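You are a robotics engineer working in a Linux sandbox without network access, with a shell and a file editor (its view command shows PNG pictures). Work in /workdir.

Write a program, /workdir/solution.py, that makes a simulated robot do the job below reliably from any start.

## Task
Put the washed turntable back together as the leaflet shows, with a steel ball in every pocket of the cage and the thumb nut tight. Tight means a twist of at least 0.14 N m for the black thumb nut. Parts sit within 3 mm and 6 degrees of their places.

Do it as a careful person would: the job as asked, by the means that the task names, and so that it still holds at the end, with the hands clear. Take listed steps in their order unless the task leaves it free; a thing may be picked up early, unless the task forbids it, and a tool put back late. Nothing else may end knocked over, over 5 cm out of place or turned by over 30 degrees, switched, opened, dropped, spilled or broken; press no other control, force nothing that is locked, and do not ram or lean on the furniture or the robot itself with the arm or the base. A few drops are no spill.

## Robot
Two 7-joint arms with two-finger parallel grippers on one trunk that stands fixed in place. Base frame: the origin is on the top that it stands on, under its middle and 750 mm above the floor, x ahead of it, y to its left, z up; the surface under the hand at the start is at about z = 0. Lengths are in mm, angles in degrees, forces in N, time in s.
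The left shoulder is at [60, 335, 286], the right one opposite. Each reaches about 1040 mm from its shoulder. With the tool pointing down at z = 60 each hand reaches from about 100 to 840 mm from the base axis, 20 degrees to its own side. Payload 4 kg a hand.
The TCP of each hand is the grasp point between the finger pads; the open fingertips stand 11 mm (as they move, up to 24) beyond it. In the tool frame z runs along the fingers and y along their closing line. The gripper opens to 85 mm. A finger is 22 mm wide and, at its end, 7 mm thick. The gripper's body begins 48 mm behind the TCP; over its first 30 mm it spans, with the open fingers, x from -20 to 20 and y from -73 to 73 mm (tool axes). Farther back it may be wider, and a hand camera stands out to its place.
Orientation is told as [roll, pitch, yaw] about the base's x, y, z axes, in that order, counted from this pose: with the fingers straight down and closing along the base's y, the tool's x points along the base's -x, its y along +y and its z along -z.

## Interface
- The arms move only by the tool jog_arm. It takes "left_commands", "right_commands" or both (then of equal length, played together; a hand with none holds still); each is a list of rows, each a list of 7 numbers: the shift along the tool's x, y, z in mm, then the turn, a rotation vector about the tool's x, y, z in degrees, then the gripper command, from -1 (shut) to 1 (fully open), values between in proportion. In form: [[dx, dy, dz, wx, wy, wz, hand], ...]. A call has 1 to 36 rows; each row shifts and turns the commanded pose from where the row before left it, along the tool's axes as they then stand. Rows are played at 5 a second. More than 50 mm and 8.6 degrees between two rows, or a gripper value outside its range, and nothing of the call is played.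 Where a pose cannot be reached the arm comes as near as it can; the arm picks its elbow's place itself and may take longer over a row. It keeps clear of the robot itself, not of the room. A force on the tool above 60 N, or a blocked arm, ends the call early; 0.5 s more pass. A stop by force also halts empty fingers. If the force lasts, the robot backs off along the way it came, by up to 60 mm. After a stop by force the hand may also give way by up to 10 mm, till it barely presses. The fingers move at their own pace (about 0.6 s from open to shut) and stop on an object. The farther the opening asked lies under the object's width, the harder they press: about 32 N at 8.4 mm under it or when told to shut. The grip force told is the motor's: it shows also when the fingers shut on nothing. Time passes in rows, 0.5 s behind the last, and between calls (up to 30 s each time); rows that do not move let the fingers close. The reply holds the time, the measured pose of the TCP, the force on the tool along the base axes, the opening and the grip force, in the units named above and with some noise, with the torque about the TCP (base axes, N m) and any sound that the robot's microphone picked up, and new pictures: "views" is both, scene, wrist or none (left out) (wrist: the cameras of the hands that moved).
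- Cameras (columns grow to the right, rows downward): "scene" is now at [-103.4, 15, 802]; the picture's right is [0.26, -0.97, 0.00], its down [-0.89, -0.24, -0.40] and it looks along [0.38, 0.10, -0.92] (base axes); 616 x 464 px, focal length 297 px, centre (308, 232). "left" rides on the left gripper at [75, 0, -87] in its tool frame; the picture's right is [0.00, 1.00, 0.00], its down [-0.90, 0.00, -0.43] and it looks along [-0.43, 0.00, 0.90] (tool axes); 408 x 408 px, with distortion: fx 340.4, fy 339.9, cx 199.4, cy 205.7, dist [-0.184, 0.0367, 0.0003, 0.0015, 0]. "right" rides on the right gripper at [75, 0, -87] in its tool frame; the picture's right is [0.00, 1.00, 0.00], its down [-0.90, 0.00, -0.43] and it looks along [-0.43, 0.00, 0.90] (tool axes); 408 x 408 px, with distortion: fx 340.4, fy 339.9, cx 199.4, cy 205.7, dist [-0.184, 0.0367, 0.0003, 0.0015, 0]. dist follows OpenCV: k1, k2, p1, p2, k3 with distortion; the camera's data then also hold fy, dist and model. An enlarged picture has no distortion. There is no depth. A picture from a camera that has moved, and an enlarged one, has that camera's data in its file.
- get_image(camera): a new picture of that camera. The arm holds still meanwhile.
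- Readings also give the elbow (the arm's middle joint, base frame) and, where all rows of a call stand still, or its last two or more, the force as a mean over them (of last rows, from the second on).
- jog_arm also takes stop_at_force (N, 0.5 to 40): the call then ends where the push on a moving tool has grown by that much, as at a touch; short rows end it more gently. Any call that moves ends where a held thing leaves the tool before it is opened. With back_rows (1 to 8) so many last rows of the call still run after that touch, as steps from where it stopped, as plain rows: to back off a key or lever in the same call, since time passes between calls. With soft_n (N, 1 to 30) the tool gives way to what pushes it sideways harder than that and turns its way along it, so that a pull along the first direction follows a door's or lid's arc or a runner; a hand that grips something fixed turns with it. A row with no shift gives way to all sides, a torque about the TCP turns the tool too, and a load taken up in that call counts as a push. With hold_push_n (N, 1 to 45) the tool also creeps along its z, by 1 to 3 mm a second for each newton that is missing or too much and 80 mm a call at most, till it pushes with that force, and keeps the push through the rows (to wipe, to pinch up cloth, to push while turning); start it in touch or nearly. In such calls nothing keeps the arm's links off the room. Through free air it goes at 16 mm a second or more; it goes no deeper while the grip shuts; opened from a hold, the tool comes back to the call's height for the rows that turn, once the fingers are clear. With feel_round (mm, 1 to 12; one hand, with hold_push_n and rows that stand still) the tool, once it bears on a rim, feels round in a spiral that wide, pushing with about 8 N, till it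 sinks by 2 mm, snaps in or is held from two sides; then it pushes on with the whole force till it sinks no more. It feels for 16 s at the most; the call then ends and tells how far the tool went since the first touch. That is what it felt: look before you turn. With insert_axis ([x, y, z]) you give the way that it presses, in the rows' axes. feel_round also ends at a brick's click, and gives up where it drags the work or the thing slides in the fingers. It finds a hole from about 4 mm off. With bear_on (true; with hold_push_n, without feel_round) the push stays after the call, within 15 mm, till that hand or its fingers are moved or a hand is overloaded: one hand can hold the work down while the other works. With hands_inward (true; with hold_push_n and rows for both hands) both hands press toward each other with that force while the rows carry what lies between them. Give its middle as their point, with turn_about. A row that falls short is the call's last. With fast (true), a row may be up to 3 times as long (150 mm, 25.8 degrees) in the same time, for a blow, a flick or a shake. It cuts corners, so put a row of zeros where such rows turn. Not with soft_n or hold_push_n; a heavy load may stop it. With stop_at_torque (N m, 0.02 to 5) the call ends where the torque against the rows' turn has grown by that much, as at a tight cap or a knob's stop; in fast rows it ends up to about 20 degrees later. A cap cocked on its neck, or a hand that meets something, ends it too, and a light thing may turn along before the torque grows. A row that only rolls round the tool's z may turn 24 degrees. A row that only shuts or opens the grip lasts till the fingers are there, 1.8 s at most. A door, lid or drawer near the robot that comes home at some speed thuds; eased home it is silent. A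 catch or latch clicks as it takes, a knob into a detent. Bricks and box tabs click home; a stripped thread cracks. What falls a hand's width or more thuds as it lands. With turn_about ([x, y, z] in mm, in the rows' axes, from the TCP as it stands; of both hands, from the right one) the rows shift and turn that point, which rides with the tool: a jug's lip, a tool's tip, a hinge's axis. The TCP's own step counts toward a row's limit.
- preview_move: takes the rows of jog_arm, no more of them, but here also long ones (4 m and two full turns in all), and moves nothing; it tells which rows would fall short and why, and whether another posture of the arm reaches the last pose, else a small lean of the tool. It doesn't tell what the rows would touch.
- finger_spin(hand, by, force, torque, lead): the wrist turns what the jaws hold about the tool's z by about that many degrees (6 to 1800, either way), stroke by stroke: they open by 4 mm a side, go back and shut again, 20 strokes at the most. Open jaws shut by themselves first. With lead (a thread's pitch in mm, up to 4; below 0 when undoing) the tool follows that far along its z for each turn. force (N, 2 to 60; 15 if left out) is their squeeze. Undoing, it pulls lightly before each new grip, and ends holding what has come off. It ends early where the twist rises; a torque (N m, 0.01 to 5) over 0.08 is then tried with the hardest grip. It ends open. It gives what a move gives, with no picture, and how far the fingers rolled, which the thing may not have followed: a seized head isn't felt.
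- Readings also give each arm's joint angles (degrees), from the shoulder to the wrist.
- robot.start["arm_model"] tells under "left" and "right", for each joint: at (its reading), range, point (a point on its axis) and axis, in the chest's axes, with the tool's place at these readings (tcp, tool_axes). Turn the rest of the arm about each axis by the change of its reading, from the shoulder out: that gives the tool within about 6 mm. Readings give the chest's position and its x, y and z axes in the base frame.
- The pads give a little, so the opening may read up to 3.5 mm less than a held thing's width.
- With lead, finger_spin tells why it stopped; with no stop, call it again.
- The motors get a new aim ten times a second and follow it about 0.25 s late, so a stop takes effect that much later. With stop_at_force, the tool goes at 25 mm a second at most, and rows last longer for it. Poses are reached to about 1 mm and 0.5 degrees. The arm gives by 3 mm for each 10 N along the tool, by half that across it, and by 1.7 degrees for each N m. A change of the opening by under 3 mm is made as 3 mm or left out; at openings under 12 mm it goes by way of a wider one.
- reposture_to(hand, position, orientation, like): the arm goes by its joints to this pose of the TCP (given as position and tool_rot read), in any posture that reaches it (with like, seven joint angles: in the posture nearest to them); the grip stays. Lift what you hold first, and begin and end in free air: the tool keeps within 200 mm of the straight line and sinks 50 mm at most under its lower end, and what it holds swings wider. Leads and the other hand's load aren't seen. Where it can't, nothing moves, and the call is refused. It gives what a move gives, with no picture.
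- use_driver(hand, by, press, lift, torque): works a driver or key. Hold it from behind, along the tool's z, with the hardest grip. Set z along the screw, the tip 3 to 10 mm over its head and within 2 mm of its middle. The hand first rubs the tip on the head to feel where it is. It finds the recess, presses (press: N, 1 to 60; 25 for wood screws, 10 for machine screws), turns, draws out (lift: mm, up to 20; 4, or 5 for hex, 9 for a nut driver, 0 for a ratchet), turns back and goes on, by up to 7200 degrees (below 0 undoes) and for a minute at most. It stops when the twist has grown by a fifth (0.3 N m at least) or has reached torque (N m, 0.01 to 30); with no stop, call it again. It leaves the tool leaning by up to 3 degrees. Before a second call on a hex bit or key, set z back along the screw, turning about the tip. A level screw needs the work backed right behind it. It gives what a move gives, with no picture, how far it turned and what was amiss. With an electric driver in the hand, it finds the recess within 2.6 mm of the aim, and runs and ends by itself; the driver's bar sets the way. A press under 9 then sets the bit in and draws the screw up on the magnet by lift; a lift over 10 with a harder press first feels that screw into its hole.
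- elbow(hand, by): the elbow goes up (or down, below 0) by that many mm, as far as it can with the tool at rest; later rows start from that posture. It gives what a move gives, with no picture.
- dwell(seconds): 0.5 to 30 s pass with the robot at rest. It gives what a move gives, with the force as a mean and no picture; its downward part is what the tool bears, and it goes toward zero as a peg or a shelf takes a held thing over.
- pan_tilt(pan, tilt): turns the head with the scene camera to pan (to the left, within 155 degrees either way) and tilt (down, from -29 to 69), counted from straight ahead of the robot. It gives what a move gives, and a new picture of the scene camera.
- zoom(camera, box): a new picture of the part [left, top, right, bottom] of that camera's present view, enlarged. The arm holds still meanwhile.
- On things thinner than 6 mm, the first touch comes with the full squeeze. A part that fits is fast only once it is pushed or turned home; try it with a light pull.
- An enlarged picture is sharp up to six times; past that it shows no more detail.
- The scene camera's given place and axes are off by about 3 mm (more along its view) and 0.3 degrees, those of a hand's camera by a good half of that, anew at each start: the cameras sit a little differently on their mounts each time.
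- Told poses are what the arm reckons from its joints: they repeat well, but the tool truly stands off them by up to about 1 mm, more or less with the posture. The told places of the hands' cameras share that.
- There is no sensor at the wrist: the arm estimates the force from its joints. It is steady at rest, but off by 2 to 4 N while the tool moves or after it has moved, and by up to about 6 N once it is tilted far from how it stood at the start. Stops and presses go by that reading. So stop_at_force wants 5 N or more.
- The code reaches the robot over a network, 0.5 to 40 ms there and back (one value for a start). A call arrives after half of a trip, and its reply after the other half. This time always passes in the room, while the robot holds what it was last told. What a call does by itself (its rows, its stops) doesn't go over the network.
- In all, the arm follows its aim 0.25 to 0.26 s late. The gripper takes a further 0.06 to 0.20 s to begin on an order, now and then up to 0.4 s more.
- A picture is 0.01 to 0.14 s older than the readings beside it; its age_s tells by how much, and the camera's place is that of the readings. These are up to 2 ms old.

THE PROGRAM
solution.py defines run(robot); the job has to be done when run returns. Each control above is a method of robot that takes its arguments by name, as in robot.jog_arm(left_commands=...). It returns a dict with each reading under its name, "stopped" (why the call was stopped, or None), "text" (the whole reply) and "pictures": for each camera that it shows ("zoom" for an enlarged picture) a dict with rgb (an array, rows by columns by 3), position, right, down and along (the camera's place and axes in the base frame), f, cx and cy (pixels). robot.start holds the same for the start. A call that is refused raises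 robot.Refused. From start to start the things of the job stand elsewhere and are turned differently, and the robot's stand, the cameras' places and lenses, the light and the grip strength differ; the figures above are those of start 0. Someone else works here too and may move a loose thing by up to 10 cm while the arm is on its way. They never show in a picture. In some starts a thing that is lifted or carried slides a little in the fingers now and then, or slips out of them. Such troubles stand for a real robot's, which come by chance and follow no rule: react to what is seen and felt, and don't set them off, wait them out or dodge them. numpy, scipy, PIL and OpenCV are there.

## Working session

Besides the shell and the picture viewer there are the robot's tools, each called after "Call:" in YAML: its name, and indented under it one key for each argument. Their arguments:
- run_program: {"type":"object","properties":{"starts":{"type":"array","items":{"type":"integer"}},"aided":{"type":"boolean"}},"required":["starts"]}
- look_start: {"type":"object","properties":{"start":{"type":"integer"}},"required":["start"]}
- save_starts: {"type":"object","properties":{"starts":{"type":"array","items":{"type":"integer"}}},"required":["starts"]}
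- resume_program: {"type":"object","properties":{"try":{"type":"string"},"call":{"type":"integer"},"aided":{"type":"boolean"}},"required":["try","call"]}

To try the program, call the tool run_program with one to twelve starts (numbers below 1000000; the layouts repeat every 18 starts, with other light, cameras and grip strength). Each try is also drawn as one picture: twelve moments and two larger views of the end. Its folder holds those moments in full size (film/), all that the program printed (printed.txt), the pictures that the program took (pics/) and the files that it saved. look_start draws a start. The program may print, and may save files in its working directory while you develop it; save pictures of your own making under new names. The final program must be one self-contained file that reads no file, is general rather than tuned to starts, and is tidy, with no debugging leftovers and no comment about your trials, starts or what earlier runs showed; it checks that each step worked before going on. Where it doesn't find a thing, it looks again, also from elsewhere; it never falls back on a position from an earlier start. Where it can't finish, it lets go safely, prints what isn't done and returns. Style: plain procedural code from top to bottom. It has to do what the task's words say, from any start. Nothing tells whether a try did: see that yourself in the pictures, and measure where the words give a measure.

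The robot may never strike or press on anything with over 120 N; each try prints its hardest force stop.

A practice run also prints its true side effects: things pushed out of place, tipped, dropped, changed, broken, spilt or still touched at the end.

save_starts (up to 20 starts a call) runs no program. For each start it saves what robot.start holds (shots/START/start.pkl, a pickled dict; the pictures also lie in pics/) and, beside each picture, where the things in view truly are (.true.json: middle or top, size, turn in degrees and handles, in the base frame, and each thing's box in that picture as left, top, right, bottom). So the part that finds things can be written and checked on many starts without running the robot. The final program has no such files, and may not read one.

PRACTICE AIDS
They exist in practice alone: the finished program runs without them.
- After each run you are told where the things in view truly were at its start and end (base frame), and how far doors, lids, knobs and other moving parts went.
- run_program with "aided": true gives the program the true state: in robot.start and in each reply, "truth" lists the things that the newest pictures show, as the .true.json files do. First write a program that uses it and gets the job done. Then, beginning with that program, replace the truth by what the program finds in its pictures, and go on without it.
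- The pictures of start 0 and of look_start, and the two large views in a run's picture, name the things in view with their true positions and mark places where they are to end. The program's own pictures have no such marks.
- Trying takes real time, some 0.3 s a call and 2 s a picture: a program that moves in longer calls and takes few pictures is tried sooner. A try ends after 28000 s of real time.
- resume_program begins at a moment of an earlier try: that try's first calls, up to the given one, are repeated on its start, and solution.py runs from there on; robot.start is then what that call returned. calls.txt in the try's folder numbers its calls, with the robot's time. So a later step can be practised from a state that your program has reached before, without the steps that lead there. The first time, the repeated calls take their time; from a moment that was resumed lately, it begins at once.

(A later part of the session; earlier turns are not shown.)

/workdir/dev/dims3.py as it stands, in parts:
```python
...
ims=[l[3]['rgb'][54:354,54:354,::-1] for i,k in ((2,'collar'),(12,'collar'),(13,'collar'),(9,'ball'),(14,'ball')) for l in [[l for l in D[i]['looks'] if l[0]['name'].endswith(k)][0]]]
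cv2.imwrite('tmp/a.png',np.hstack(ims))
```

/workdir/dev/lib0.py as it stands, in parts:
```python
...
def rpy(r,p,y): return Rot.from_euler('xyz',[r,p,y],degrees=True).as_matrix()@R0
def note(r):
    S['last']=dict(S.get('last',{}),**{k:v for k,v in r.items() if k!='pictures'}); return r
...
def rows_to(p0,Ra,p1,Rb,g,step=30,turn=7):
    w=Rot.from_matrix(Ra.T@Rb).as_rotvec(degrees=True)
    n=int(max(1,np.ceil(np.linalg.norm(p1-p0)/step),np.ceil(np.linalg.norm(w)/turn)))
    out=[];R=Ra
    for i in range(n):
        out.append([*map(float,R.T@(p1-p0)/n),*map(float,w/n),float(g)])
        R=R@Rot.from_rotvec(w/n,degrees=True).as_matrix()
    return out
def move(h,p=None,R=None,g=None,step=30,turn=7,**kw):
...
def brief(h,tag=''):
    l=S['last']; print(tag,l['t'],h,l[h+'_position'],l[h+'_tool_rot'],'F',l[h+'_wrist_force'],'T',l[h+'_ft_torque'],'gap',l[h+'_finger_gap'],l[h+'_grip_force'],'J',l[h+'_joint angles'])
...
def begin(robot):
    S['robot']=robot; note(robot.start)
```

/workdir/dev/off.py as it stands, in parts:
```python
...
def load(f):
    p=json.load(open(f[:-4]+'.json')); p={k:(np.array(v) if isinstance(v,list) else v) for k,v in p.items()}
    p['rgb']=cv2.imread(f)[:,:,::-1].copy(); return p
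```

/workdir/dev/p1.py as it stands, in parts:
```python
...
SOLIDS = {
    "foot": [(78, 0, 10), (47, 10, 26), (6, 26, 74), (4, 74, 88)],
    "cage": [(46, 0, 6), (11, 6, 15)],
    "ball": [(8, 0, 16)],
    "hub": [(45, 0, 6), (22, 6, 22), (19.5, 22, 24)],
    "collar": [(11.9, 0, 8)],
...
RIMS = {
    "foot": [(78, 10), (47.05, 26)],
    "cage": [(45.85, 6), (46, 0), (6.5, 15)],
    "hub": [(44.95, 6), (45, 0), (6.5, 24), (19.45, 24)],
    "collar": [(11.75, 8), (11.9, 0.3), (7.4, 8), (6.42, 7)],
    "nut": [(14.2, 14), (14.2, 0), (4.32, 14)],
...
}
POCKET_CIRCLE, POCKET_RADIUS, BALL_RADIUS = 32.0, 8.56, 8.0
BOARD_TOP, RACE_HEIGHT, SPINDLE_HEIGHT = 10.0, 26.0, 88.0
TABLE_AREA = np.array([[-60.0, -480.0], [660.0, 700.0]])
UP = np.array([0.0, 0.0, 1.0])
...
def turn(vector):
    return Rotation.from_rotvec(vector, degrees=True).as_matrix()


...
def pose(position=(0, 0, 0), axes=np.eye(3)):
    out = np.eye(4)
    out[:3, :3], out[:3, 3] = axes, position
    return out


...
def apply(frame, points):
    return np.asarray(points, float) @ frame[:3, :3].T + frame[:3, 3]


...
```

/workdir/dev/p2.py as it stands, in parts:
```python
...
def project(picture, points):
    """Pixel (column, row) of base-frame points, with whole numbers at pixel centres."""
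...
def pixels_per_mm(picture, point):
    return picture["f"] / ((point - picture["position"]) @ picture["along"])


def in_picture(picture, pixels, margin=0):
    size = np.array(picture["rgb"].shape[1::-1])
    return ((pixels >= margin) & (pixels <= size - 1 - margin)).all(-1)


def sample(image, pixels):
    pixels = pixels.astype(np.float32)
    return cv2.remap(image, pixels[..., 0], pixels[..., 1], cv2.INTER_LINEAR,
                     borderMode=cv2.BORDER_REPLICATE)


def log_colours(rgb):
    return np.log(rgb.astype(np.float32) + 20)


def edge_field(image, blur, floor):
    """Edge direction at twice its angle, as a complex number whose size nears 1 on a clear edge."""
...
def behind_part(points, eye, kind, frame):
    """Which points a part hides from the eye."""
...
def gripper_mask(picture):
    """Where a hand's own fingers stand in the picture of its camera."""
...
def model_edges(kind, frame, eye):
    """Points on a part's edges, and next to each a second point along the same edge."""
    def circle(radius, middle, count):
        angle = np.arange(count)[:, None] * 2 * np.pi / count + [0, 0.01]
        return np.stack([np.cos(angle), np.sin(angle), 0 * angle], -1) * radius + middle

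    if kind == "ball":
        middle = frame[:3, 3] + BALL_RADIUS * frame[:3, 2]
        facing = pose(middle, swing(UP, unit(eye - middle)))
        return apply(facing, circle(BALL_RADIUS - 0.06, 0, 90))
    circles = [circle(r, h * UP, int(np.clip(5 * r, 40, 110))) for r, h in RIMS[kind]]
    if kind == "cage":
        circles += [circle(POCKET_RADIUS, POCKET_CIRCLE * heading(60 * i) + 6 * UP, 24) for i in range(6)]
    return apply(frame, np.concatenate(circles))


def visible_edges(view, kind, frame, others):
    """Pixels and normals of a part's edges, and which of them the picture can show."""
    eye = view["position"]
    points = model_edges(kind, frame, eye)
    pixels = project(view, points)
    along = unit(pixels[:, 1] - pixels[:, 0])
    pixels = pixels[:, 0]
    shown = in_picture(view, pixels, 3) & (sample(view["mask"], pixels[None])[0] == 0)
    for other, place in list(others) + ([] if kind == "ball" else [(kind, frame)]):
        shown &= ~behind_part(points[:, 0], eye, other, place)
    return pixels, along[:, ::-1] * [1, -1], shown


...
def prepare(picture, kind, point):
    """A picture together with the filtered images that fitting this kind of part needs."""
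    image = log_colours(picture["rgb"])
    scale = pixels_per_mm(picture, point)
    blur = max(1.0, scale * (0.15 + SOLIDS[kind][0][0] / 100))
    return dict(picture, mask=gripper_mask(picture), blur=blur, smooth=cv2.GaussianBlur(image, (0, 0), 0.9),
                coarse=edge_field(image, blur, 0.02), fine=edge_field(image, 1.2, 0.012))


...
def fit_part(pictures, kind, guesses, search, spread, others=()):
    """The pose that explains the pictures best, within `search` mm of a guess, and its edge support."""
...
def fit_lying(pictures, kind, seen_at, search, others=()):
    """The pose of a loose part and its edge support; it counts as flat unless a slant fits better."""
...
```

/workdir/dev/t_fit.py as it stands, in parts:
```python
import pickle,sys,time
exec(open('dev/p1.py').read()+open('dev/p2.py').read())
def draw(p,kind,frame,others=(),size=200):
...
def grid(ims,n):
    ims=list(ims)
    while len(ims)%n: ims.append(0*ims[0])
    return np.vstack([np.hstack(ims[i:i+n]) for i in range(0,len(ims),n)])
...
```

View /workdir/tmp/ball.png

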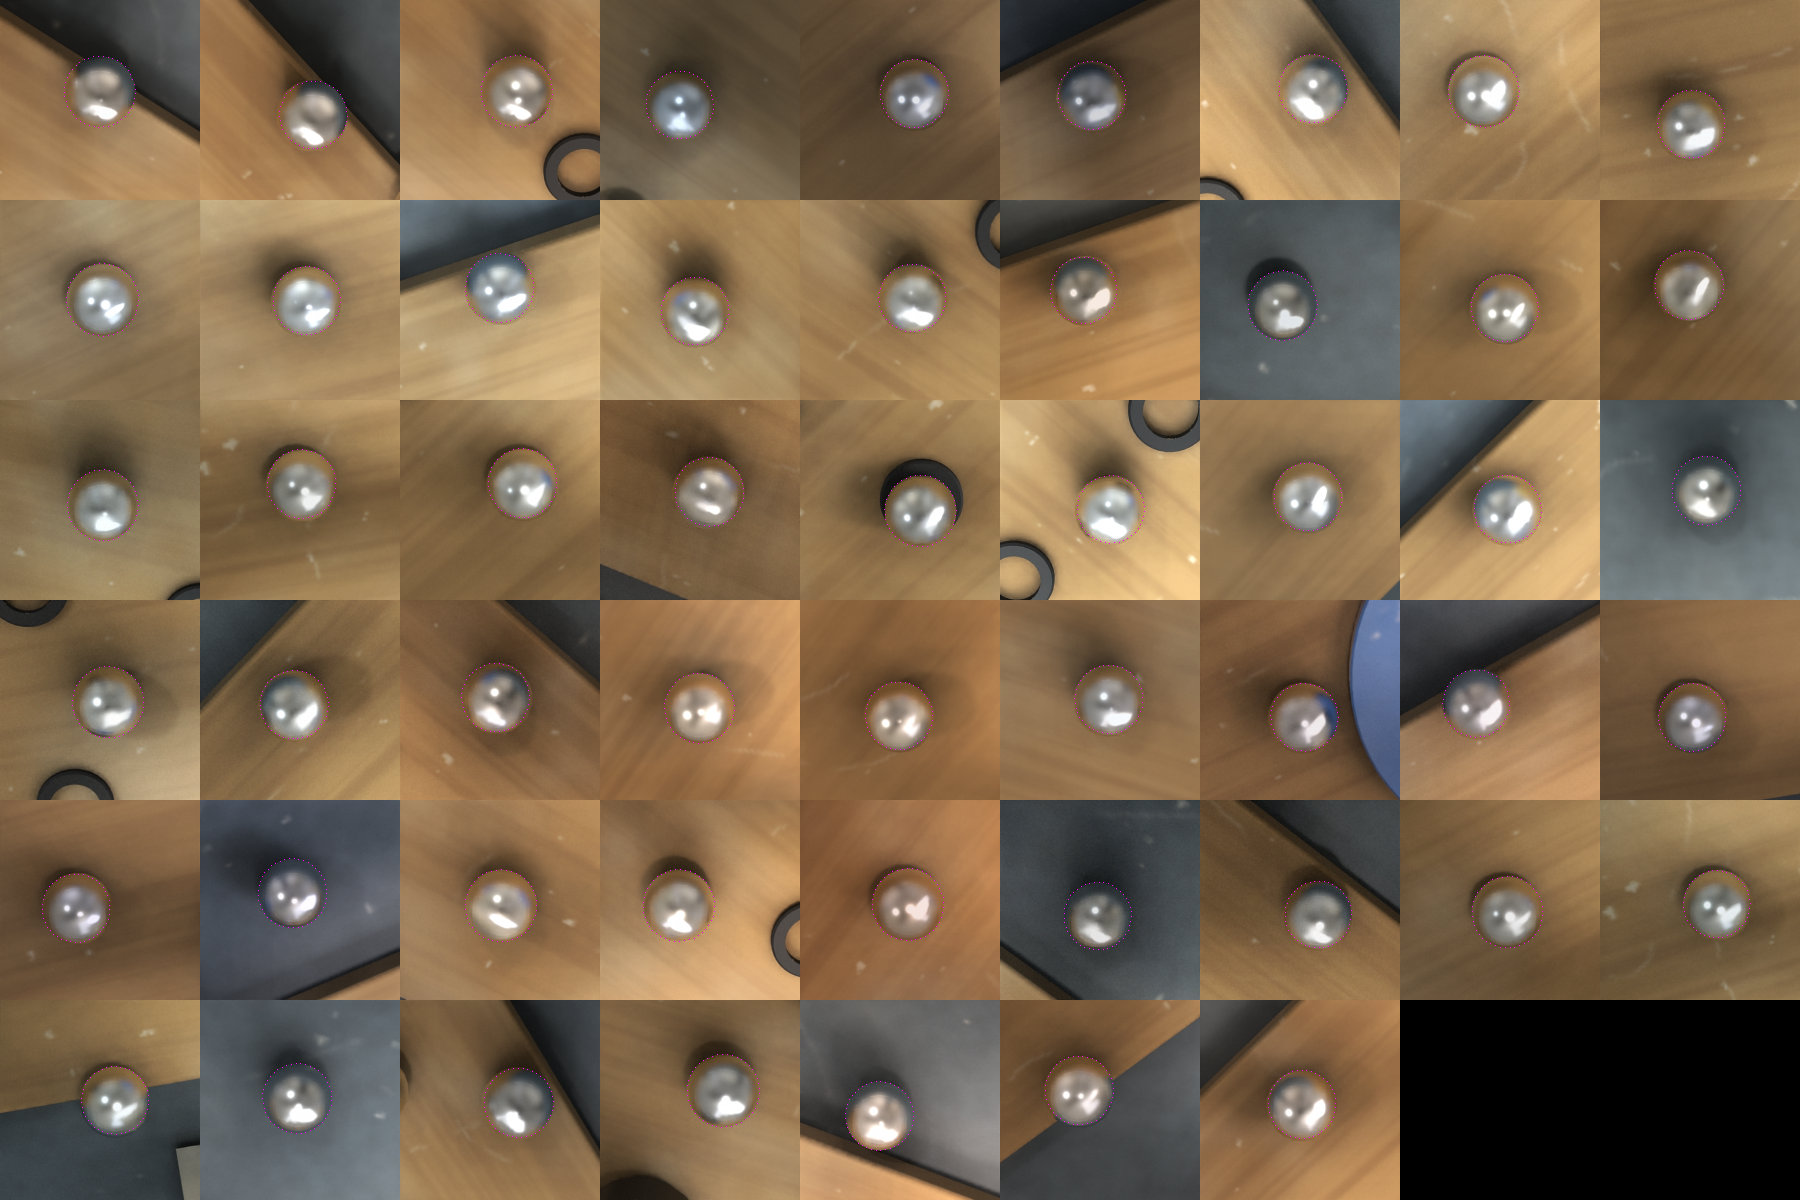

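```bash
cd /workdir; python3 - <<'E'
s=open('dev/p1.py').read()
s=s.replace('''POCKET_CIRCLE, POCKET''','''# The corners of the board's top and of the leaning leaflet's face.
OUTLINES = {
    "board": [(-160, -400, 10), (160, -400, 10), (160, 400, 10), (-160, 400, 10)],
    "leaflet": [(0, -210, 2), (190, -210, 265), (190, 210, 265), (0, 210, 2)],
}
POCKET_CIRCLE, POCKET''')
open('dev/p1.py','w').write(s)
s=open('dev/p2.py').read()
s=s.replace('''    if kind == "ball":
        middle''','''    if kind in OUTLINES:
        corners = np.array(OUTLINES[kind], float)
        share = (np.linspace(0.03, 0.97, 40)[:, None] + [0, 0.001])[..., None]
        return apply(frame, np.concatenate([a + share * (b - a) for a, b in zip(corners, np.roll(corners, 1, 0))]))
    if kind == "ball":
        middle''')
s=s.replace('([] if kind == "ball" else [(kind, frame)])','([(kind, frame)] if kind in RIMS else [])')
s=s.replace('''    scale = pixels_per_mm(picture, point)
    blur = max(1.0, scale * (0.15 + SOLIDS[kind][0][0] / 100))''','''    slack = 2.5 if kind in OUTLINES else 0.15 + SOLIDS[kind][0][0] / 100
    blur = max(1.0, slack * pixels_per_mm(picture, point))''')
s=s.replace('''def log_colours''','''def crop(picture, point, radius):
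    """The piece of a picture that shows `radius` mm around a point."""
    reach = radius * pixels_per_mm(picture, point) * 1.25
    size = np.array(picture["rgb"].shape[1::-1])
    low = np.clip(project(picture, point) - reach, 0, size - 8).astype(int)
    high = np.clip(project(picture, point) + reach, low + 8, size).astype(int)
    return dict(picture, rgb=picture["rgb"][low[1]:high[1], low[0]:high[0]],
                cx=picture["cx"] - low[0], cy=picture["cy"] - low[1])


def log_colours''')
open('dev/p2.py','w').write(s)
E
cat > dev/p3.py <<'E'
# ---------------------------------------------------------------- finding things in a picture

def top_view(picture, height):
    """The picture redrawn on a level plane at 1 mm a pixel: log colours, where it is valid, its corner."""
    low, high = TABLE_AREA
    if "tool" in picture:
        low, high = np.maximum(low, picture["tool"][:2, 3] - 260), np.minimum(high, picture["tool"][:2, 3] + 260)
    x, y = np.meshgrid(np.arange(low[0], high[0]), np.arange(low[1], high[1]))
    pixels = project(picture, np.stack([x, y, np.full_like(x, height)], -1))
    valid = in_picture(picture, pixels, 1) & (sample(gripper_mask(picture), pixels) == 0)
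    return sample(log_colours(picture["rgb"]), pixels), valid, low


def ring_mean(image, inner, outer):
    steps = np.arange(-int(outer) - 1, int(outer) + 2)
    distance = np.hypot(*np.meshgrid(steps, steps))
    kernel = ((distance >= inner) & (distance <= outer)).astype(np.float32)
    return cv2.filter2D(image, -1, kernel / kernel.sum())


def circle_evidence(field, radius):
    """At each pixel, how well the edges around it follow a circle of this radius (1 at best)."""
    steps = np.arange(-int(radius) - 3, int(radius) + 4)
    offset = steps[None] + 1j * steps[:, None]
    weight = np.exp(-(np.abs(offset) - radius) ** 2)
    kernel = (weight / weight.sum() * np.exp(2j * np.angle(offset))).astype(np.complex64)
    field = field.astype(np.complex64)
    return cv2.filter2D(field.real, -1, kernel.real) + cv2.filter2D(field.imag, -1, kernel.imag)


def likeness(kind, image, valid):
    """At each pixel of a top view, how much it looks like the middle of this part's top edge."""
    radius = BALL_RADIUS if kind == "ball" else RIMS[kind][0][0]
    field = edge_field(image, 0.7 + radius / 35, 0.04) * valid
    outline = circle_evidence(field, radius)
    red, blue = image[..., 0], image[..., 2]
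    if kind == "ball":
        around = ring_mean(blue, 11, 16)
        shine = cv2.dilate(cv2.GaussianBlur(blue, (0, 0), 1), np.ones((7, 7))) - around
        grey = ring_mean(blue - red, 0, 4) > -0.4
        return grey * (np.clip(ring_mean(blue, 0, 5) - around, 0, 0.4) + np.clip(shine, 0, 0.8) / 2) \
            * (0.5 + outline)
    if kind == "collar":
        lighter = ring_mean(red, 7.5, 11) - ring_mean(red, 15, 19)
        yellow = ring_mean(red - blue, 7.5, 11) - np.maximum(ring_mean(red - blue, 15, 19), 0.3)
        brass = (lighter > -0.5) & ((yellow > 0.1) | (lighter - ring_mean(red, 0, 4) + ring_mean(red, 15, 19) > 0.3))
        return brass * (outline + circle_evidence(field, 6.8)) / 2
    if kind == "nut":
        dull = (ring_mean(red, 6, 12) - ring_mean(red, 18, 22) < 0.4) & (ring_mean(red - blue, 6, 12) < 0.5)
        return dull * (outline + circle_evidence(field, 4.3)) / 2
    blueness = ring_mean(blue - red, 0.7 * radius, 0.95 * radius)
    return outline * {"foot": blueness > 0.15, "hub": blueness > 0.15, "cage": blueness < -0.35,
                      "plate": np.abs(blueness) < 0.4}[kind]


def behind_leaflet(points, eye, leaflet):
    """Which points lie in the leaflet's part of the view."""
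    corners = apply(leaflet, np.array(OUTLINES["leaflet"], float))
    sides = np.cross(corners - eye, np.roll(corners, 1, 0) - eye)
    inside = (points - eye) @ sides.T
    return (inside > 0).all(1) | (inside < 0).all(1)


def find_parts(picture, kind, others, leaflet=None, near=None, count=1):
    """Up to `count` parts of a kind as (pose, certainty), the surest first; `others` are known parts."""
    height = BOARD_TOP / 2 + (BALL_RADIUS if kind == "ball" else RIMS[kind][0][1])
    image, valid, corner = top_view(picture, height)
    score = likeness(kind, image, valid) * valid
    rows, columns = np.nonzero((score == maximum_filter(score, 13)) & (score > 0.25))
    order = np.argsort(-score[rows, columns])
    rows, columns = rows[order], columns[order]
    points = np.c_[columns + corner[0], rows + corner[1], np.full(len(rows), height)]
    free = np.ones(len(points), bool)
    for other, frame in others:
        free &= np.linalg.norm(points[:, :2] - frame[:2, 3], axis=1) > SOLIDS[other][0][0] + 2
        free &= ~behind_part(points, picture["position"], other, frame)
    if leaflet is not None:
        free &= ~behind_leaflet(points, picture["position"], leaflet)
    if near is not None:
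        free &= np.linalg.norm(points[:, :2] - near[:2], axis=1) < 130
    found = []
    for point, like in list(zip(points[free], score[rows, columns][free]))[:count + 3]:
        piece = crop(picture, point, max(r for r, _, _ in SOLIDS[kind]) + 18)
        frame, support = fit_lying([piece], kind, point, 4, others)
        found.append((frame, (support + like) / 2))
    return sorted([f for f in found if f[1] > FOUND], key=lambda f: -f[1])[:count]


def find_outline(picture, kind, around):
    """The pose of the board or the leaflet, searched for around a point on the table."""
    guesses = [pose(around * [1, 1, 0], turn(yaw * UP)) for yaw in np.arange(-12, 13, 1.5)]
    return fit_part([picture], kind, guesses, 150, (30, 30, 0.01, 0.01, 0.01, 5))


E
cat > dev/t_find.py <<'E'
import sys,pickle,time; sys.path.insert(0,'dev')
from t_fit import *
exec(open('dev/p3.py').read())
FOUND=0.3
def mosaic(d):
    p=d['scene']; big=cv2.resize(p['rgb'],None,fx=4,fy=4,interpolation=cv2.INTER_CUBIC)
    for t in d['tiles']:
        a,b=int(round(4*p['cx']-t['cx'])),int(round(4*p['cy']-t['cy']))
        old=big[b:b+464,a:a+616]; old[:]=np.clip(t['rgb']*np.median((old+1.)/(t['rgb']+1.),axis=(0,1)),0,255)
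    return dict(p,rgb=big,f=4*p['f'],cx=4*p['cx'],cy=4*p['cy'])
if __name__=='__main__':
  for i in map(int,sys.argv[1:]):
    d=pickle.load(open(f'data/s{i}.pkl','rb')); m=mosaic(d); t0=time.time()
    T={}
    for t in d['truth']: T.setdefault(t['name'].split()[-1],[]).append(np.array(t['centre']))
    others=[];leaf=None;out=[]
    for k in('foot','plate','hub','cage','nut','collar','ball'):
        n=6 if k=='ball' else 1
        F=find_parts(m,k,others,leaf,count=n+1)
        err=[min(np.linalg.norm(f[:2,3]-c[:2]) for c in T[k]) for f,s in F]
        out.append(f"{k} {min([s for f,s in F[:n]] or [0]):.2f}|{F[n][1] if len(F)>n else 0:.2f} e{max(err[:n] or [99]):.0f}"+('!!!' if len(F)<n or max(err[:n])>16 else ''))
        others+=[(k,f) for f,s in F[:n]]
        if k=='foot':
            b,s=find_outline(m,'board',F[0][0][:3,3]); out.append(f"board {s:.2f} {np.round(b[:2,3]-T['board'][0][:2])}")
            leaf,s=find_outline(m,'leaflet',apply(b,[200,0,0])); out.append(f"leaf {s:.2f} {np.round(leaf[:2,3]-T['leaflet'][0][:2])}")
    print(i,f'{time.time()-t0:.0f}s',' '.join(out))
E
(python3 dev/t_find.py 0 1 2 3 4 5 6 7 8 & python3 dev/t_find.py 9 10 11 12 13 14 15 16 17; wait)
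```

```text
0 15s foot 0.98|0.54 e1 board 0.75 [-1. -2.] leaf 0.46 [-134.   -2.] plate 0.99|0.34 e2 hub 0.93|0.00 e1 cage 0.98|0.00 e1 nut 0.94|0.58 e8 collar 0.96|0.62 e2 ball 0.72|0.45 e10
1 15s foot 0.98|0.00 e3 board 0.75 [-1. -4.] leaf 0.56 [-136.   -3.] plate 0.99|0.52 e3 hub 0.96|0.31 e7 cage 0.97|0.00 e2 nut 0.90|0.68 e5 collar 0.98|0.55 e2 ball 0.61|0.47 e9
2 17s foot 0.98|0.00 e5 board 0.74 [-1. -8.] leaf 0.40 [-137.   -2.] plate 0.98|0.47 e7 hub 0.96|0.00 e5 cage 0.94|0.00 e6 nut 0.80|0.57 e8 collar 0.93|0.58 e5 ball 0.58|0.43 e11
3 17s foot 0.97|0.00 e5 board 0.78 [ 5. -0.] leaf 0.38 [-129.  -14.] plate 0.98|0.37 e6 hub 0.97|0.00 e11 cage 0.88|0.33 e8 nut 0.93|0.58 e4 collar 0.91|0.57 e4 ball 0.41|0.38 e535!!!
4 14s foot 0.98|0.00 e8 board 0.71 [ 7. -5.] leaf 0.42 [-127.   -2.] plate 0.98|0.44 e8 hub 0.94|0.33 e10 cage 0.93|0.00 e11 nut 0.78|0.58 e9 collar 0.95|0.57 e16 ball 0.59|0.48 e16!!!
5 16s foot 0.97|0.00 e4 board 0.72 [-5. -5.] leaf 0.35 [-146.  -19.] plate 0.99|0.42 e3 hub 0.95|0.00 e8 cage 0.97|0.00 e8 nut 0.84|0.54 e7 collar 0.90|0.57 e8 ball 0.39|0.39 e345!!!
6 16s foot 0.97|0.00 e5 board 0.67 [-0. -1.] leaf 0.43 [-131.  -15.] plate 0.99|0.40 e5 hub 0.97|0.00 e5 cage 0.91|0.00 e5 nut 0.77|0.57 e2 collar 0.90|0.54 e5 ball 0.68|0.41 e4
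7 21s foot 0.97|0.00 e4 board 0.65 [1. 3.] leaf 0.52 [-103.    2.] plate 0.99|0.36 e10 hub 0.96|0.00 e4 cage 0.98|0.31 e6 nut 0.94|0.57 e7 collar 0.92|0.58 e3 ball 0.66|0.41 e11
8 16s foot 0.98|0.00 e3 board 0.74 [-2.  1.] leaf 0.59 [-106.    2.] plate 0.98|0.34 e4 hub 0.96|0.31 e2 cage 0.93|0.00 e1 nut 0.94|0.60 e5 collar 0.84|0.54 e4 ball 0.71|0.46 e5
9 16s foot 0.98|0.00 e3 board 0.81 [-6. -4.] leaf 0.62 [-111.   -6.] plate 0.98|0.48 e1 hub 0.96|0.00 e8 cage 0.97|0.32 e2 nut 0.80|0.53 e9 collar 0.85|0.54 e8 ball 0.64|0.45 e12
10 15s foot 0.98|0.00 e5 board 0.63 [-4. -3.] leaf 0.61 [-118.   -6.] plate 0.99|0.40 e3 hub 0.96|0.00 e4 cage 0.97|0.00 e4 nut 0.92|0.57 e5 collar 0.90|0.53 e5 ball 0.67|0.48 e13
11 14s foot 0.98|0.00 e7 board 0.69 [-7. -0.] leaf 0.58 [-113.    2.] plate 0.99|0.33 e6 hub 0.95|0.32 e3 cage 0.97|0.00 e7 nut 0.93|0.56 e4 collar 0.88|0.55 e2 ball 0.74|0.41 e7
12 14s foot 0.97|0.57 e4 board 0.57 [-9.  1.] leaf 0.63 [-114.    0.] plate 0.98|0.34 e7 hub 0.95|0.00 e1 cage 0.96|0.00 e3 nut 0.93|0.59 e2 collar 0.90|0.61 e3 ball 0.67|0.41 e6
13 13s foot 0.97|0.00 e7 board 0.68 [ 7. -5.] leaf 0.56 [-96.  -9.] plate 0.98|0.44 e10 hub 0.96|0.00 e8 cage 0.94|0.32 e12 nut 0.82|0.54 e3 collar 0.94|0.52 e14 ball 0.68|0.45 e19!!!
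14 16s foot 0.98|0.00 e3 board 0.69 [-6.  2.] leaf 0.59 [-111.   -1.] plate 0.98|0.42 e4 hub 0.96|0.31 e2 cage 0.97|0.00 e3 nut 0.90|0.55 e14 collar 0.93|0.55 e3 ball 0.69|0.45 e6
15 20s foot 0.98|0.00 e6 board 0.77 [-1.  7.] leaf 0.43 [-135.    7.] plate 0.99|0.44 e7 hub 0.96|0.00 e6 cage 0.97|0.31 e7 nut 0.94|0.55 e8 collar 0.91|0.55 e6 ball 0.67|0.48 e8
16 26s foot 0.97|0.57 e8 board 0.58 [1. 2.] leaf 0.56 [-97.   3.] plate 0.98|0.39 e10 hub 0.97|0.00 e7 cage 0.97|0.00 e9 nut 0.92|0.56 e7 collar 0.91|0.55 e7 ball 0.73|0.47 e8
17 15s foot 0.98|0.00 e3 board 0.43 [  1. -10.] leaf 0.47 [-133.    4.] plate 0.98|0.38 e4 hub 0.97|0.00 e4 cage 0.97|0.00 e2 nut 0.93|0.54 e4 collar 0.89|0.57 e11 ball 0.60|0.41 e5
```

```bash
cd /workdir; sed -i 's/(190, -210, 265), (190, 210, 265)/(150, -210, 263), (150, 210, 263)/' dev/p1.py; cat > dev/t_ball.py <<'E'
import sys,pickle,time; sys.path.insert(0,'dev')
from t_find import *
ims=[];P=[];N=[]
for i in range(18):
    d=pickle.load(open(f'data/s{i}.pkl','rb')); m=mosaic(d)
    T={}
    for t in d['truth']: T.setdefault(t['name'].split()[-1],[]).append(np.array(t['centre']))
    foot=find_parts(m,'foot',[])[0][0]; off=foot[:3,3]-T['foot'][0]; off[2]=0
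    b,sb=find_outline(m,'board',foot[:3,3]); leaf,s=find_outline(m,'leaflet',apply(b,[200,0,0]))
    print(i,f"b{sb:.2f}",np.round(b[:2,3]-T['board'][0][:2]-off[:2]),f"l{s:.2f}",np.round(leaf[:2,3]-T['leaflet'][0][:2]-off[:2]),end='; ')
    others=[(k,pose(T[k][0]*[1,1,0]+off+[0,0,10])) for k in('foot','plate','hub','cage','nut','collar')]
    image,valid,corner=top_view(m,13); sc=likeness('ball',image,valid)
    r,c=np.nonzero((sc==maximum_filter(sc,13))&(sc>0.12))
    pts=np.c_[c+corner[0],r+corner[1],13+0*r]
    for p,like in zip(pts,sc[r,c]):
        if any(np.linalg.norm(p[:2]-f[:2,3])<SOLIDS[k][0][0]+4 or behind_part(p[None],m['position'],k,f)[0] for k,f in others) or behind_leaflet(p[None],m['position'],leaf)[0]: continue
        pc=crop(m,p,26); f,s=fit_lying([pc],'ball',p,4)
        ok=min(np.linalg.norm(p[:2]-off[:2]-t[:2]) for t in T['ball'])<12
        (P if ok else N).append((like,s,i,p[:2],cv2.resize(pc['rgb'][:,:,::-1],(90,90),interpolation=cv2.INTER_CUBIC)))
print(len(P),len(N))
P.sort(key=lambda x:x[0]+x[1]); N.sort(key=lambda x:-x[0]-x[1])
for l,s,i,p,im in P[:14]+N[:28]:
    im=im.copy(); cv2.putText(im,f"{l:.2f} {s:.2f}",(1,10),0,.4,(255,0,255),1); cv2.putText(im,f"{i} {p[0]:.0f},{p[1]:.0f}",(1,86),0,.38,(255,0,255),1); ims.append(im)
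cv2.imwrite('tmp/a.png',grid(ims,14))
E
python3 dev/t_ball.py
```

```text
0 b0.75 [-1. -1.] l0.81 [-98.  -1.]; 1 b0.75 [-1. -1.] l0.78 [-98.  -4.]; 2 b0.74 [-1. -3.] l0.67 [-98.   0.]; 3 b0.78 [0. 0.] l0.72 [-100.   -2.]; 4 b0.71 [-0. -0.] l0.80 [-97.  -1.]; 5 b0.72 [-5. -1.] l0.52 [-106.  -15.]; 6 b0.67 [-5. -0.] l0.79 [-101.   -3.]; 7 b0.65 [-1. -1.] l0.65 [-93.  -2.]; 8 b0.74 [0. 1.] l0.75 [-94.   1.]; 9 b0.81 [-5. -1.] l0.76 [-101.   -0.]; 10 b0.63 [-1.  1.] l0.86 [-94.   3.]; 11 b0.69 [-1. -2.] l0.78 [-95.   1.]; 12 b0.57 [-11.  -2.] l0.72 [-100.   -1.]; 13 b0.68 [ 0. -2.] l0.73 [-97.  -3.]; 14 b0.69 [-8.  0.] l0.78 [-101.   -2.]; 15 b0.77 [-0.  1.] l0.71 [-94.  -0.]; 16 b0.58 [-1. -6.] l0.79 [-99.  -2.]; 17 b0.43 [ -1. -13.] l0.73 [-97.  -3.]; 108 3157
```

View /workdir/tmp/a.png

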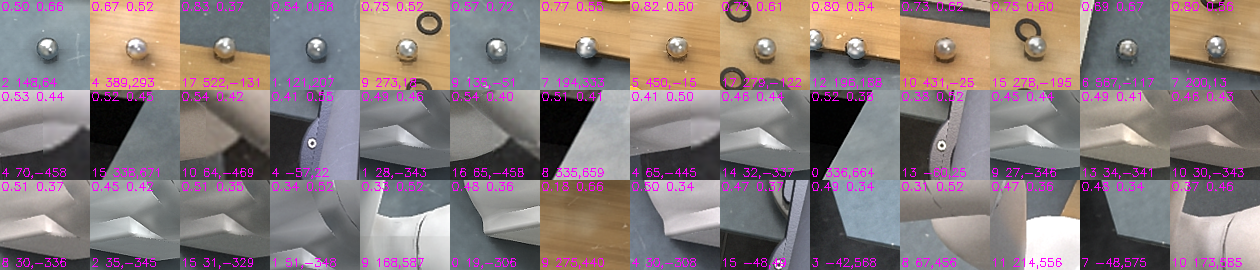

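```bash
cd /workdir; python3 - <<'E'
s=open('dev/p1.py').read()
s=s.replace('"board": [(-160, -400, 10), (160, -400, 10), (160, 400, 10), (-160, 400, 10)]','"board": [(-160, -400, 2), (160, -400, 10), (160, 400, 10), (-160, 400, 2)]')
s=s.replace("# The corners of the board's top and","# The corners of the board as the head sees it and")
open('dev/p1.py','w').write(s)
s=open('dev/p2.py').read()
s=s.replace('''    slack = 2.5 if kind in OUTLINES else 0.15 + SOLIDS[kind][0][0] / 100
''','''    if kind in OUTLINES:
        image, slack = (image - image.mean(2, keepdims=True)) / 2, 3.0
    else:
        slack = 0.15 + SOLIDS[kind][0][0] / 100
''')
s=s.replace('fine=edge_field(image, 1.2, 0.012))','fine=edge_field(image, max(1.2, blur / 2), 0.012))')
open('dev/p2.py','w').write(s)
s=open('dev/p3.py').read()
a=s.index('        around = ring_mean(blue, 11, 16)'); b=s.index('    if kind == "collar"')
s=s[:a]+'''        pale = image.min(2)
        around = (ring_mean(pale, 11, 16) + cv2.dilate(ring_mean(pale, 0, 3), ring_kernel(13, 14))) / 2
        shine = cv2.dilate(cv2.GaussianBlur(pale, (0, 0), 1), ring_kernel(0, 4)) - around
        grey = ring_mean(blue - red, 0, 4) > -0.4
        return grey * (np.clip(ring_mean(pale, 0, 5) - around, 0, 0.35) + np.clip(shine, 0, 0.7) / 2) \\
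            * (0.6 + outline)
'''+s[b:]
s=s.replace('''def ring_mean(image, inner, outer):
    steps = np.arange(-int(outer) - 1, int(outer) + 2)
    distance = np.hypot(*np.meshgrid(steps, steps))
    kernel = ((distance >= inner) & (distance <= outer)).astype(np.float32)
''','''def ring_kernel(inner, outer):
    steps = np.arange(-int(outer), int(outer) + 1)
    distance = np.hypot(*np.meshgrid(steps, steps))
    return ((distance >= inner) & (distance <= outer)).astype(np.uint8)


def ring_mean(image, inner, outer):
    kernel = ring_kernel(inner, outer).astype(np.float32)
''')
open('dev/p3.py','w').write(s)
s=open('dev/t_ball.py').read()
s=s.replace("cv2.imwrite","print([(round(float(x[0]),2),round(x[1],2),x[2]) for x in P[:6]],[(round(float(x[0]),2),round(x[1],2),x[2],x[3].tolist()) for x in N[:6]])\ncv2.imwrite").replace("sc>0.12","sc>0.2")
open('dev/t_ball.py','w').write(s)
E
python3 dev/t_ball.py
```

```text
0 b0.68 [-1. -4.] l0.39 [-97.  -1.]; 1 b0.65 [-0. -3.] l0.34 [-96.  -3.]; 2 b0.85 [ 0. -1.] l0.45 [-97.  -0.]; 3 b0.61 [-0. -2.] l0.36 [-96.  -2.]; 4 b0.67 [ 0. -2.] l0.36 [-95.  -1.]; 5 b0.77 [-5. -3.] l0.47 [-107.   -4.]; 6 b0.70 [-5. -1.] l0.41 [-104.   -4.]; 7 b0.64 [-0. -2.] l0.40 [-103.    1.]; 8 b0.72 [ 1. -1.] l0.40 [-107.    1.]; 9 b0.80 [-5. -3.] l0.45 [-109.   -3.]; 10 b0.68 [-0. -1.] l0.54 [-96.   4.]; 11 b0.72 [-0.  1.] l0.36 [-101.   -3.]; 12 b0.65 [-6. -2.] l0.36 [-115.   -1.]; 13 b0.63 [-0. -4.] l0.46 [-101.   -3.]; 14 b0.71 [-6. -1.] l0.36 [-113.   -2.]; 15 b0.66 [ 0. -1.] l0.45 [-108.    1.]; 16 b0.66 [-1. -2.] l0.37 [-97.  -3.]; 17 b0.40 [ -0. -19.] l0.35 [-96.  -2.]; 108 277
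[(0.53, 0.52, 4), (0.79, 0.37, 17), (0.65, 0.52, 9), (0.67, 0.61, 10), (0.74, 0.55, 7), (0.78, 0.51, 5)] [(0.45, 0.45, 1, [28.0, -341.0]), (0.42, 0.45, 15, [338.0, 672.0]), (0.41, 0.46, 9, [27.0, -345.0]), (0.42, 0.41, 8, [335.0, 659.0]), (0.42, 0.38, 0, [336.0, 664.0]), (0.25, 0.52, 13, [-60.0, 25.0])]
```

```bash
cd /workdir
cat dev/lib0.py > solution.py; cat >> solution.py <<'E'
def run(robot):
    begin(robot)
    move('left',[330,380,380],rpy(0,0,45)); move('right',[411,-111,140],rpy(0,0,-30))
    r=robot.preview_move(right_commands=rows_to(*pose('right'),np.array([187,97,140.]),rpy(0,0,-30),1,45)); print(r['text'])
    r=move('right',[187,97,140],rpy(0,0,-30),step=45); print(r['text'][:90],'...',r['text'][-500:])
    def J(rows,**k):
        r=note(robot.jog_arm(right_commands=rows,views='none',**k)); return r['right_position']+r['right_tool_rot']
    Z=[0,0,0,0,0,0,1]
    for T in ([356,44,140],[400,100,160]):
        move('right',T,rpy(0,0,0)); brief('right')
        for i in range(4): print('zero',J([Z]))
        print('dwell',robot.dwell(seconds=2)['right_position'])
        for d in ([.4,0,0],)*4+([-.4,0,0],)*4+([0,.4,0],)*4+([0,-.4,0],)*4: print(d,J([d+[0,0,0,1]]))
        for i in range(4): print('down',J([[0,0,2,0,0,0,1]]*3))
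E
```

```text
(no output)
```

Call:
run_program:
  starts: [15]

```text
start 15: the program ran to its end; ended at 57 s after 56 calls; force stops 0; side effects: none; picture: runs/008_start15/film.png
truly, at the start (base frame, mm): turntable foot middle [346.0, 49.0, 54.0], turned -90.0 degrees; yellow ball cage middle [198.0, 289.0, 17.0], turned 54.0 degrees; steel ball middle [276.0, -200.0, 18.0], turned 29.0 degrees; steel ball middle [435.0, -288.0, 18.0], turned -70.0 degrees; steel ball middle [187.0, -68.0, 18.0], turned -12.0 degrees; steel ball middle [505.0, -192.0, 18.0], turned -114.0 degrees; steel ball middle [357.0, -287.0, 18.0], turned -170.0 degrees; turntable hub middle [411.0, -111.0, 22.0], turned -90.0 degrees; brass collar middle [324.0, -170.0, 14.0], turned 177.0 degrees; white turntable plate middle [391.0, 405.0, 37.0], turned 88.0 degrees; black thumb nut middle [452.0, -238.0, 17.0], turned -95.0 degrees; turntable leaflet middle [620.0, 30.0, 133.0], turned -90.0 degrees; turntable ware board middle [346.0, 49.0, 6.0], turned -90.0 degrees
truly, at the end (base frame, mm): turntable foot middle [346.0, 49.0, 54.0], turned -90.0 degrees; yellow ball cage middle [198.0, 289.0, 17.0], turned 54.0 degrees; steel ball middle [276.0, -200.0, 18.0], turned 29.0 degrees; steel ball middle [187.0, -68.0, 18.0], turned -12.0 degrees; steel ball middle [357.0, -287.0, 18.0], turned -170.0 degrees; turntable hub middle [411.0, -111.0, 22.0], turned -90.0 degrees; brass collar middle [324.0, -170.0, 14.0], turned 177.0 degrees; white turntable plate middle [391.0, 405.0, 37.0], turned 88.0 degrees; black thumb nut middle [452.0, -238.0, 17.0], turned -95.0 degrees; turntable ware board middle [346.0, 49.0, 6.0], turned -90.0 degrees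; turntable leaflet middle [620.0, 30.0, 133.0], turned -90.0 degrees
0.0, 0.0, -29.8]
zero [343.4, -45.5, 140.4, 0.0, 0.0, -29.8]
zero [343.4, -45.5, 140.4, 0.0, 0.0, -29.8]
dwell [343.4, -45.5, 140.4]
[0.4, 0, 0] [343.3, -45.5, 140.4, 0.1, 0.0, -29.8]
[0.4, 0, 0] [343.5, -45.6, 140.4, 0.1, 0.0, -29.9]
[0.4, 0, 0] [342.5, -45.9, 140.4, 0.0, 0.0, -29.8]
[0.4, 0, 0] [343.3, -45.4, 140.7, 0.7, 0.0, -29.8]
[-0.4, 0, 0] [343.3, -45.2, 140.3, 0.7, 0.0, -29.9]
[-0.4, 0, 0] [343.4, -45.3, 140.7, 0.7, -0.1, -29.8]
[-0.4, 0, 0] [343.5, -46.3, 140.4, 0.7, 0.0, -29.8]
[-0.4, 0, 0] [343.5, -46.4, 140.2, 0.3, -0.1, -29.9]
[0, 0.4, 0] [343.4, -46.4, 140.2, 0.3, -0.1, -29.8]
[0, 0.4, 0] [343.9, -45.8, 140.3, 0.3, -0.1, -29.8]
[0, 0.4, 0] [344.0, -45.8, 140.5, 0.3, -0.1, -29.9]
[0, 0.4, 0] [344.9, -45.2, 140.3, 0.3, -0.1, -29.9]
[0, -0.4, 0] [343.9, -45.2, 140.4, 0.3, -0.1, -29.9]
[0, -0.4, 0] [344.0, -45.2, 140.6, 0.3, -0.1, -29.9]
[0, -0.4, 0] [343.1, -46.2, 140.2, 0.3, -0.1, -29.9]
[0, -0.4, 0] [342.9, -46.1, 140.3, 0.3, 0.0, -29.9]
down [344.1, -46.5, 134.6, 0.4, 0.0, -29.9]
down [343.8, -47.0, 128.9, 0.3, -0.1, -29.9]
down [345.7, -46.8, 127.5, 0.6, 0.3, -30.4]
down [345.4, -46.7, 120.6, 0.7, 0.4, -30.4]
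 31.9 right [347.3, -46.0, 121.8] [1.0, 0.0, -30.4] F [0.7, -0.7, 0.1] T [0.09, 0.15, -0.17] gap 85.2 0.0 J [175.3, -59.4, 94.1, 112.9, 63.3, 74.5, 46.0]
zero [347.2, -46.0, 121.9, 1.0, 0.0, -30.4]
zero [347.2, -45.9, 121.8, 1.0, 0.0, -30.4]
zero [347.2, -45.9, 121.8, 1.0, 0.0, -30.4]
zero [347.2, -45.9, 121.8, 1.0, 0.0, -30.4]
dwell [347.2, -45.9, 121.8]
[0.4, 0, 0] [347.3, -45.9, 121.6, 1.0, 0.1, -30.3]
[0.4, 0, 0] [347.1, -45.9, 122.0, 1.0, 0.0, -30.4]
[0.4, 0, 0] [345.9, -45.4, 121.6, 1.1, 0.0, -30.3]
[0.4, 0, 0] [346.7, -45.3, 121.8, 1.0, 0.0, -30.4]
[-0.4, 0, 0] [346.2, -45.4, 121.8, 1.0, 0.0, -30.3]
[-0.4, 0, 0] [346.3, -45.5, 121.8, 1.1, 0.1, -30.4]
[-0.4, 0, 0] [346.3, -45.5, 121.7, 1.0, 0.0, -30.4]
[-0.4, 0, 0] [346.6, -46.4, 121.5, 1.0, 0.0, -30.3]
[0, 0.4, 0] [347.0, -45.8, 121.5, 1.0, 0.0, -30.3]
[0, 0.4, 0] [347.0, -45.9, 121.6, 1.0, 0.0, -30.4]
[0, 0.4, 0] [347.8, -45.5, 121.7, 1.0, 0.0, -30.3]
[0, 0.4, 0] [348.5, -44.2, 121.6, 1.0, 0.0, -30.4]
[0, -0.4, 0] [347.5, -44.6, 121.7, 1.0, 0.0, -30.3]
[0, -0.4, 0] [346.9, -45.9, 121.6, 1.0, 0.0, -30.4]
[0, -0.4, 0] [347.0, -46.0, 121.6, 1.0, 0.0, -30.3]
[0, -0.4, 0] [347.1, -46.0, 121.7, 1.0, 0.0, -30.3]
down [347.8, -46.2, 116.2, 1.0, 0.0, -30.4]
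down [346.3, -47.1, 109.6, 1.1, 0.1, -30.3]
down [347.7, -46.8, 106.5, 1.3, 0.4, -30.4]
down [346.3, -47.7, 99.5, 1.4, 0.4, -30.3]
```

```bash
cd /workdir; d=$(ls -d runs/* | tail -1); head -c 4600 $d/printed.txt
```

```text
right hand would fall short: row 3, 4, 5, 6, 7 (row 3: joint 1 at its end (1 is at the shoulder); short by 37.0 mm and 0.0 degrees; another posture of the arm reaches the last pose)
t: 7.6
left_position: [329.7, 379.4, 380.6]
left_tool_rot: [0.0, -0.2, 45.1]
left_wrist_fo ... .12, 0.04]
right_finger_gap: 85.2
right_grip_force: 0.1
right_joint angles: [175.4, -56.8, 93.4, 111.4, 59.6, 75.8, 48.3]
right_elbow: [408.9, -346.1, 520.8]
right hand out of reach, approached as far as the arm can: row 3 (row 3: joint 1 at its end (1 is at the shoulder); short by 37.0 mm and 0.0 degrees)
right joints allow a turn about the tool's z of: [220.0, -130.0]
chest position: [-0.2, 0.0, 285.7]
chest axes: [[1.0, 0.0, 0.0], [0.0, 1.0, 0.0], [0.0, 0.0, 1.0]]
head pan, tilt: [17.9, 60.0]
 8.3 right [343.5, -45.4, 140.5] [0.0, -0.1, -29.8] F [-0.4, 0.2, 0.0] T [0.15, -0.04, 0.02] gap 85.2 0.0 J [175.6, -56.0, 94.4, 111.0, 58.9, 75.0, 49.1]
zero [343.3, -45.5, 140.3, 0.0, 0.0, -29.8]
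zero [343.3, -45.5, 140.4, 0.0, 0.0, -29.8]
zero [343.4, -45.5, 140.4, 0.0, 0.0, -29.8]
zero [343.4, -45.5, 140.4, 0.0, 0.0, -29.8]
dwell [343.4, -45.5, 140.4]
[0.4, 0, 0] [343.3, -45.5, 140.4, 0.1, 0.0, -29.8]
[0.4, 0, 0] [343.5, -45.6, 140.4, 0.1, 0.0, -29.9]
[0.4, 0, 0] [342.5, -45.9, 140.4, 0.0, 0.0, -29.8]
[0.4, 0, 0] [343.3, -45.4, 140.7, 0.7, 0.0, -29.8]
[-0.4, 0, 0] [343.3, -45.2, 140.3, 0.7, 0.0, -29.9]
[-0.4, 0, 0] [343.4, -45.3, 140.7, 0.7, -0.1, -29.8]
[-0.4, 0, 0] [343.5, -46.3, 140.4, 0.7, 0.0, -29.8]
[-0.4, 0, 0] [343.5, -46.4, 140.2, 0.3, -0.1, -29.9]
[0, 0.4, 0] [343.4, -46.4, 140.2, 0.3, -0.1, -29.8]
[0, 0.4, 0] [343.9, -45.8, 140.3, 0.3, -0.1, -29.8]
[0, 0.4, 0] [344.0, -45.8, 140.5, 0.3, -0.1, -29.9]
[0, 0.4, 0] [344.9, -45.2, 140.3, 0.3, -0.1, -29.9]
[0, -0.4, 0] [343.9, -45.2, 140.4, 0.3, -0.1, -29.9]
[0, -0.4, 0] [344.0, -45.2, 140.6, 0.3, -0.1, -29.9]
[0, -0.4, 0] [343.1, -46.2, 140.2, 0.3, -0.1, -29.9]
[0, -0.4, 0] [342.9, -46.1, 140.3, 0.3, 0.0, -29.9]
down [344.1, -46.5, 134.6, 0.4, 0.0, -29.9]
down [343.8, -47.0, 128.9, 0.3, -0.1, -29.9]
down [345.7, -46.8, 127.5, 0.6, 0.3, -30.4]
down [345.4, -46.7, 120.6, 0.7, 0.4, -30.4]
 31.9 right [347.3, -46.0, 121.8] [1.0, 0.0, -30.4] F [0.7, -0.7, 0.1] T [0.09, 0.15, -0.17] gap 85.2 0.0 J [175.3, -59.4, 94.1, 112.9, 63.3, 74.5, 46.0]
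zero [347.2, -46.0, 121.9, 1.0, 0.0, -30.4]
zero [347.2, -45.9, 121.8, 1.0, 0.0, -30.4]
zero [347.2, -45.9, 121.8, 1.0, 0.0, -30.4]
zero [347.2, -45.9, 121.8, 1.0, 0.0, -30.4]
dwell [347.2, -45.9, 121.8]
[0.4, 0, 0] [347.3, -45.9, 121.6, 1.0, 0.1, -30.3]
[0.4, 0, 0] [347.1, -45.9, 122.0, 1.0, 0.0, -30.4]
[0.4, 0, 0] [345.9, -45.4, 121.6, 1.1, 0.0, -30.3]
[0.4, 0, 0] [346.7, -45.3, 121.8, 1.0, 0.0, -30.4]
[-0.4, 0, 0] [346.2, -45.4, 121.8, 1.0, 0.0, -30.3]
[-0.4, 0, 0] [346.3, -45.5, 121.8, 1.1, 0.1, -30.4]
[-0.4, 0, 0] [346.3, -45.5, 121.7, 1.0, 0.0, -30.4]
[-0.4, 0, 0] [346.6, -46.4, 121.5, 1.0, 0.0, -30.3]
[0, 0.4, 0] [347.0, -45.8, 121.5, 1.0, 0.0, -30.3]
[0, 0.4, 0] [347.0, -45.9, 121.6, 1.0, 0.0, -30.4]
[0, 0.4, 0] [347.8, -45.5, 121.7, 1.0, 0.0, -30.3]
[0, 0.4, 0] [348.5, -44.2, 121.6, 1.0, 0.0, -30.4]
[0, -0.4, 0] [347.5, -44.6, 121.7, 1.0, 0.0, -30.3]
[0, -0.4, 0] [346.9, -45.9, 121.6, 1.0, 0.0, -30.4]
[0, -0.4, 0] [347.0, -46.0, 121.6, 1.0, 0.0, -30.3]
[0, -0.4, 0] [347.1, -46.0, 121.7, 1.0, 0.0, -30.3]
down [347.8, -46.2, 116.2, 1.0, 0.0, -30.4]
down [346.3, -47.1, 109.6, 1.1, 0.1, -30.3]
down [347.7, -46.8, 106.5, 1.3, 0.4, -30.4]
down [346.3, -47.7, 99.5, 1.4, 0.4, -30.3]
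```

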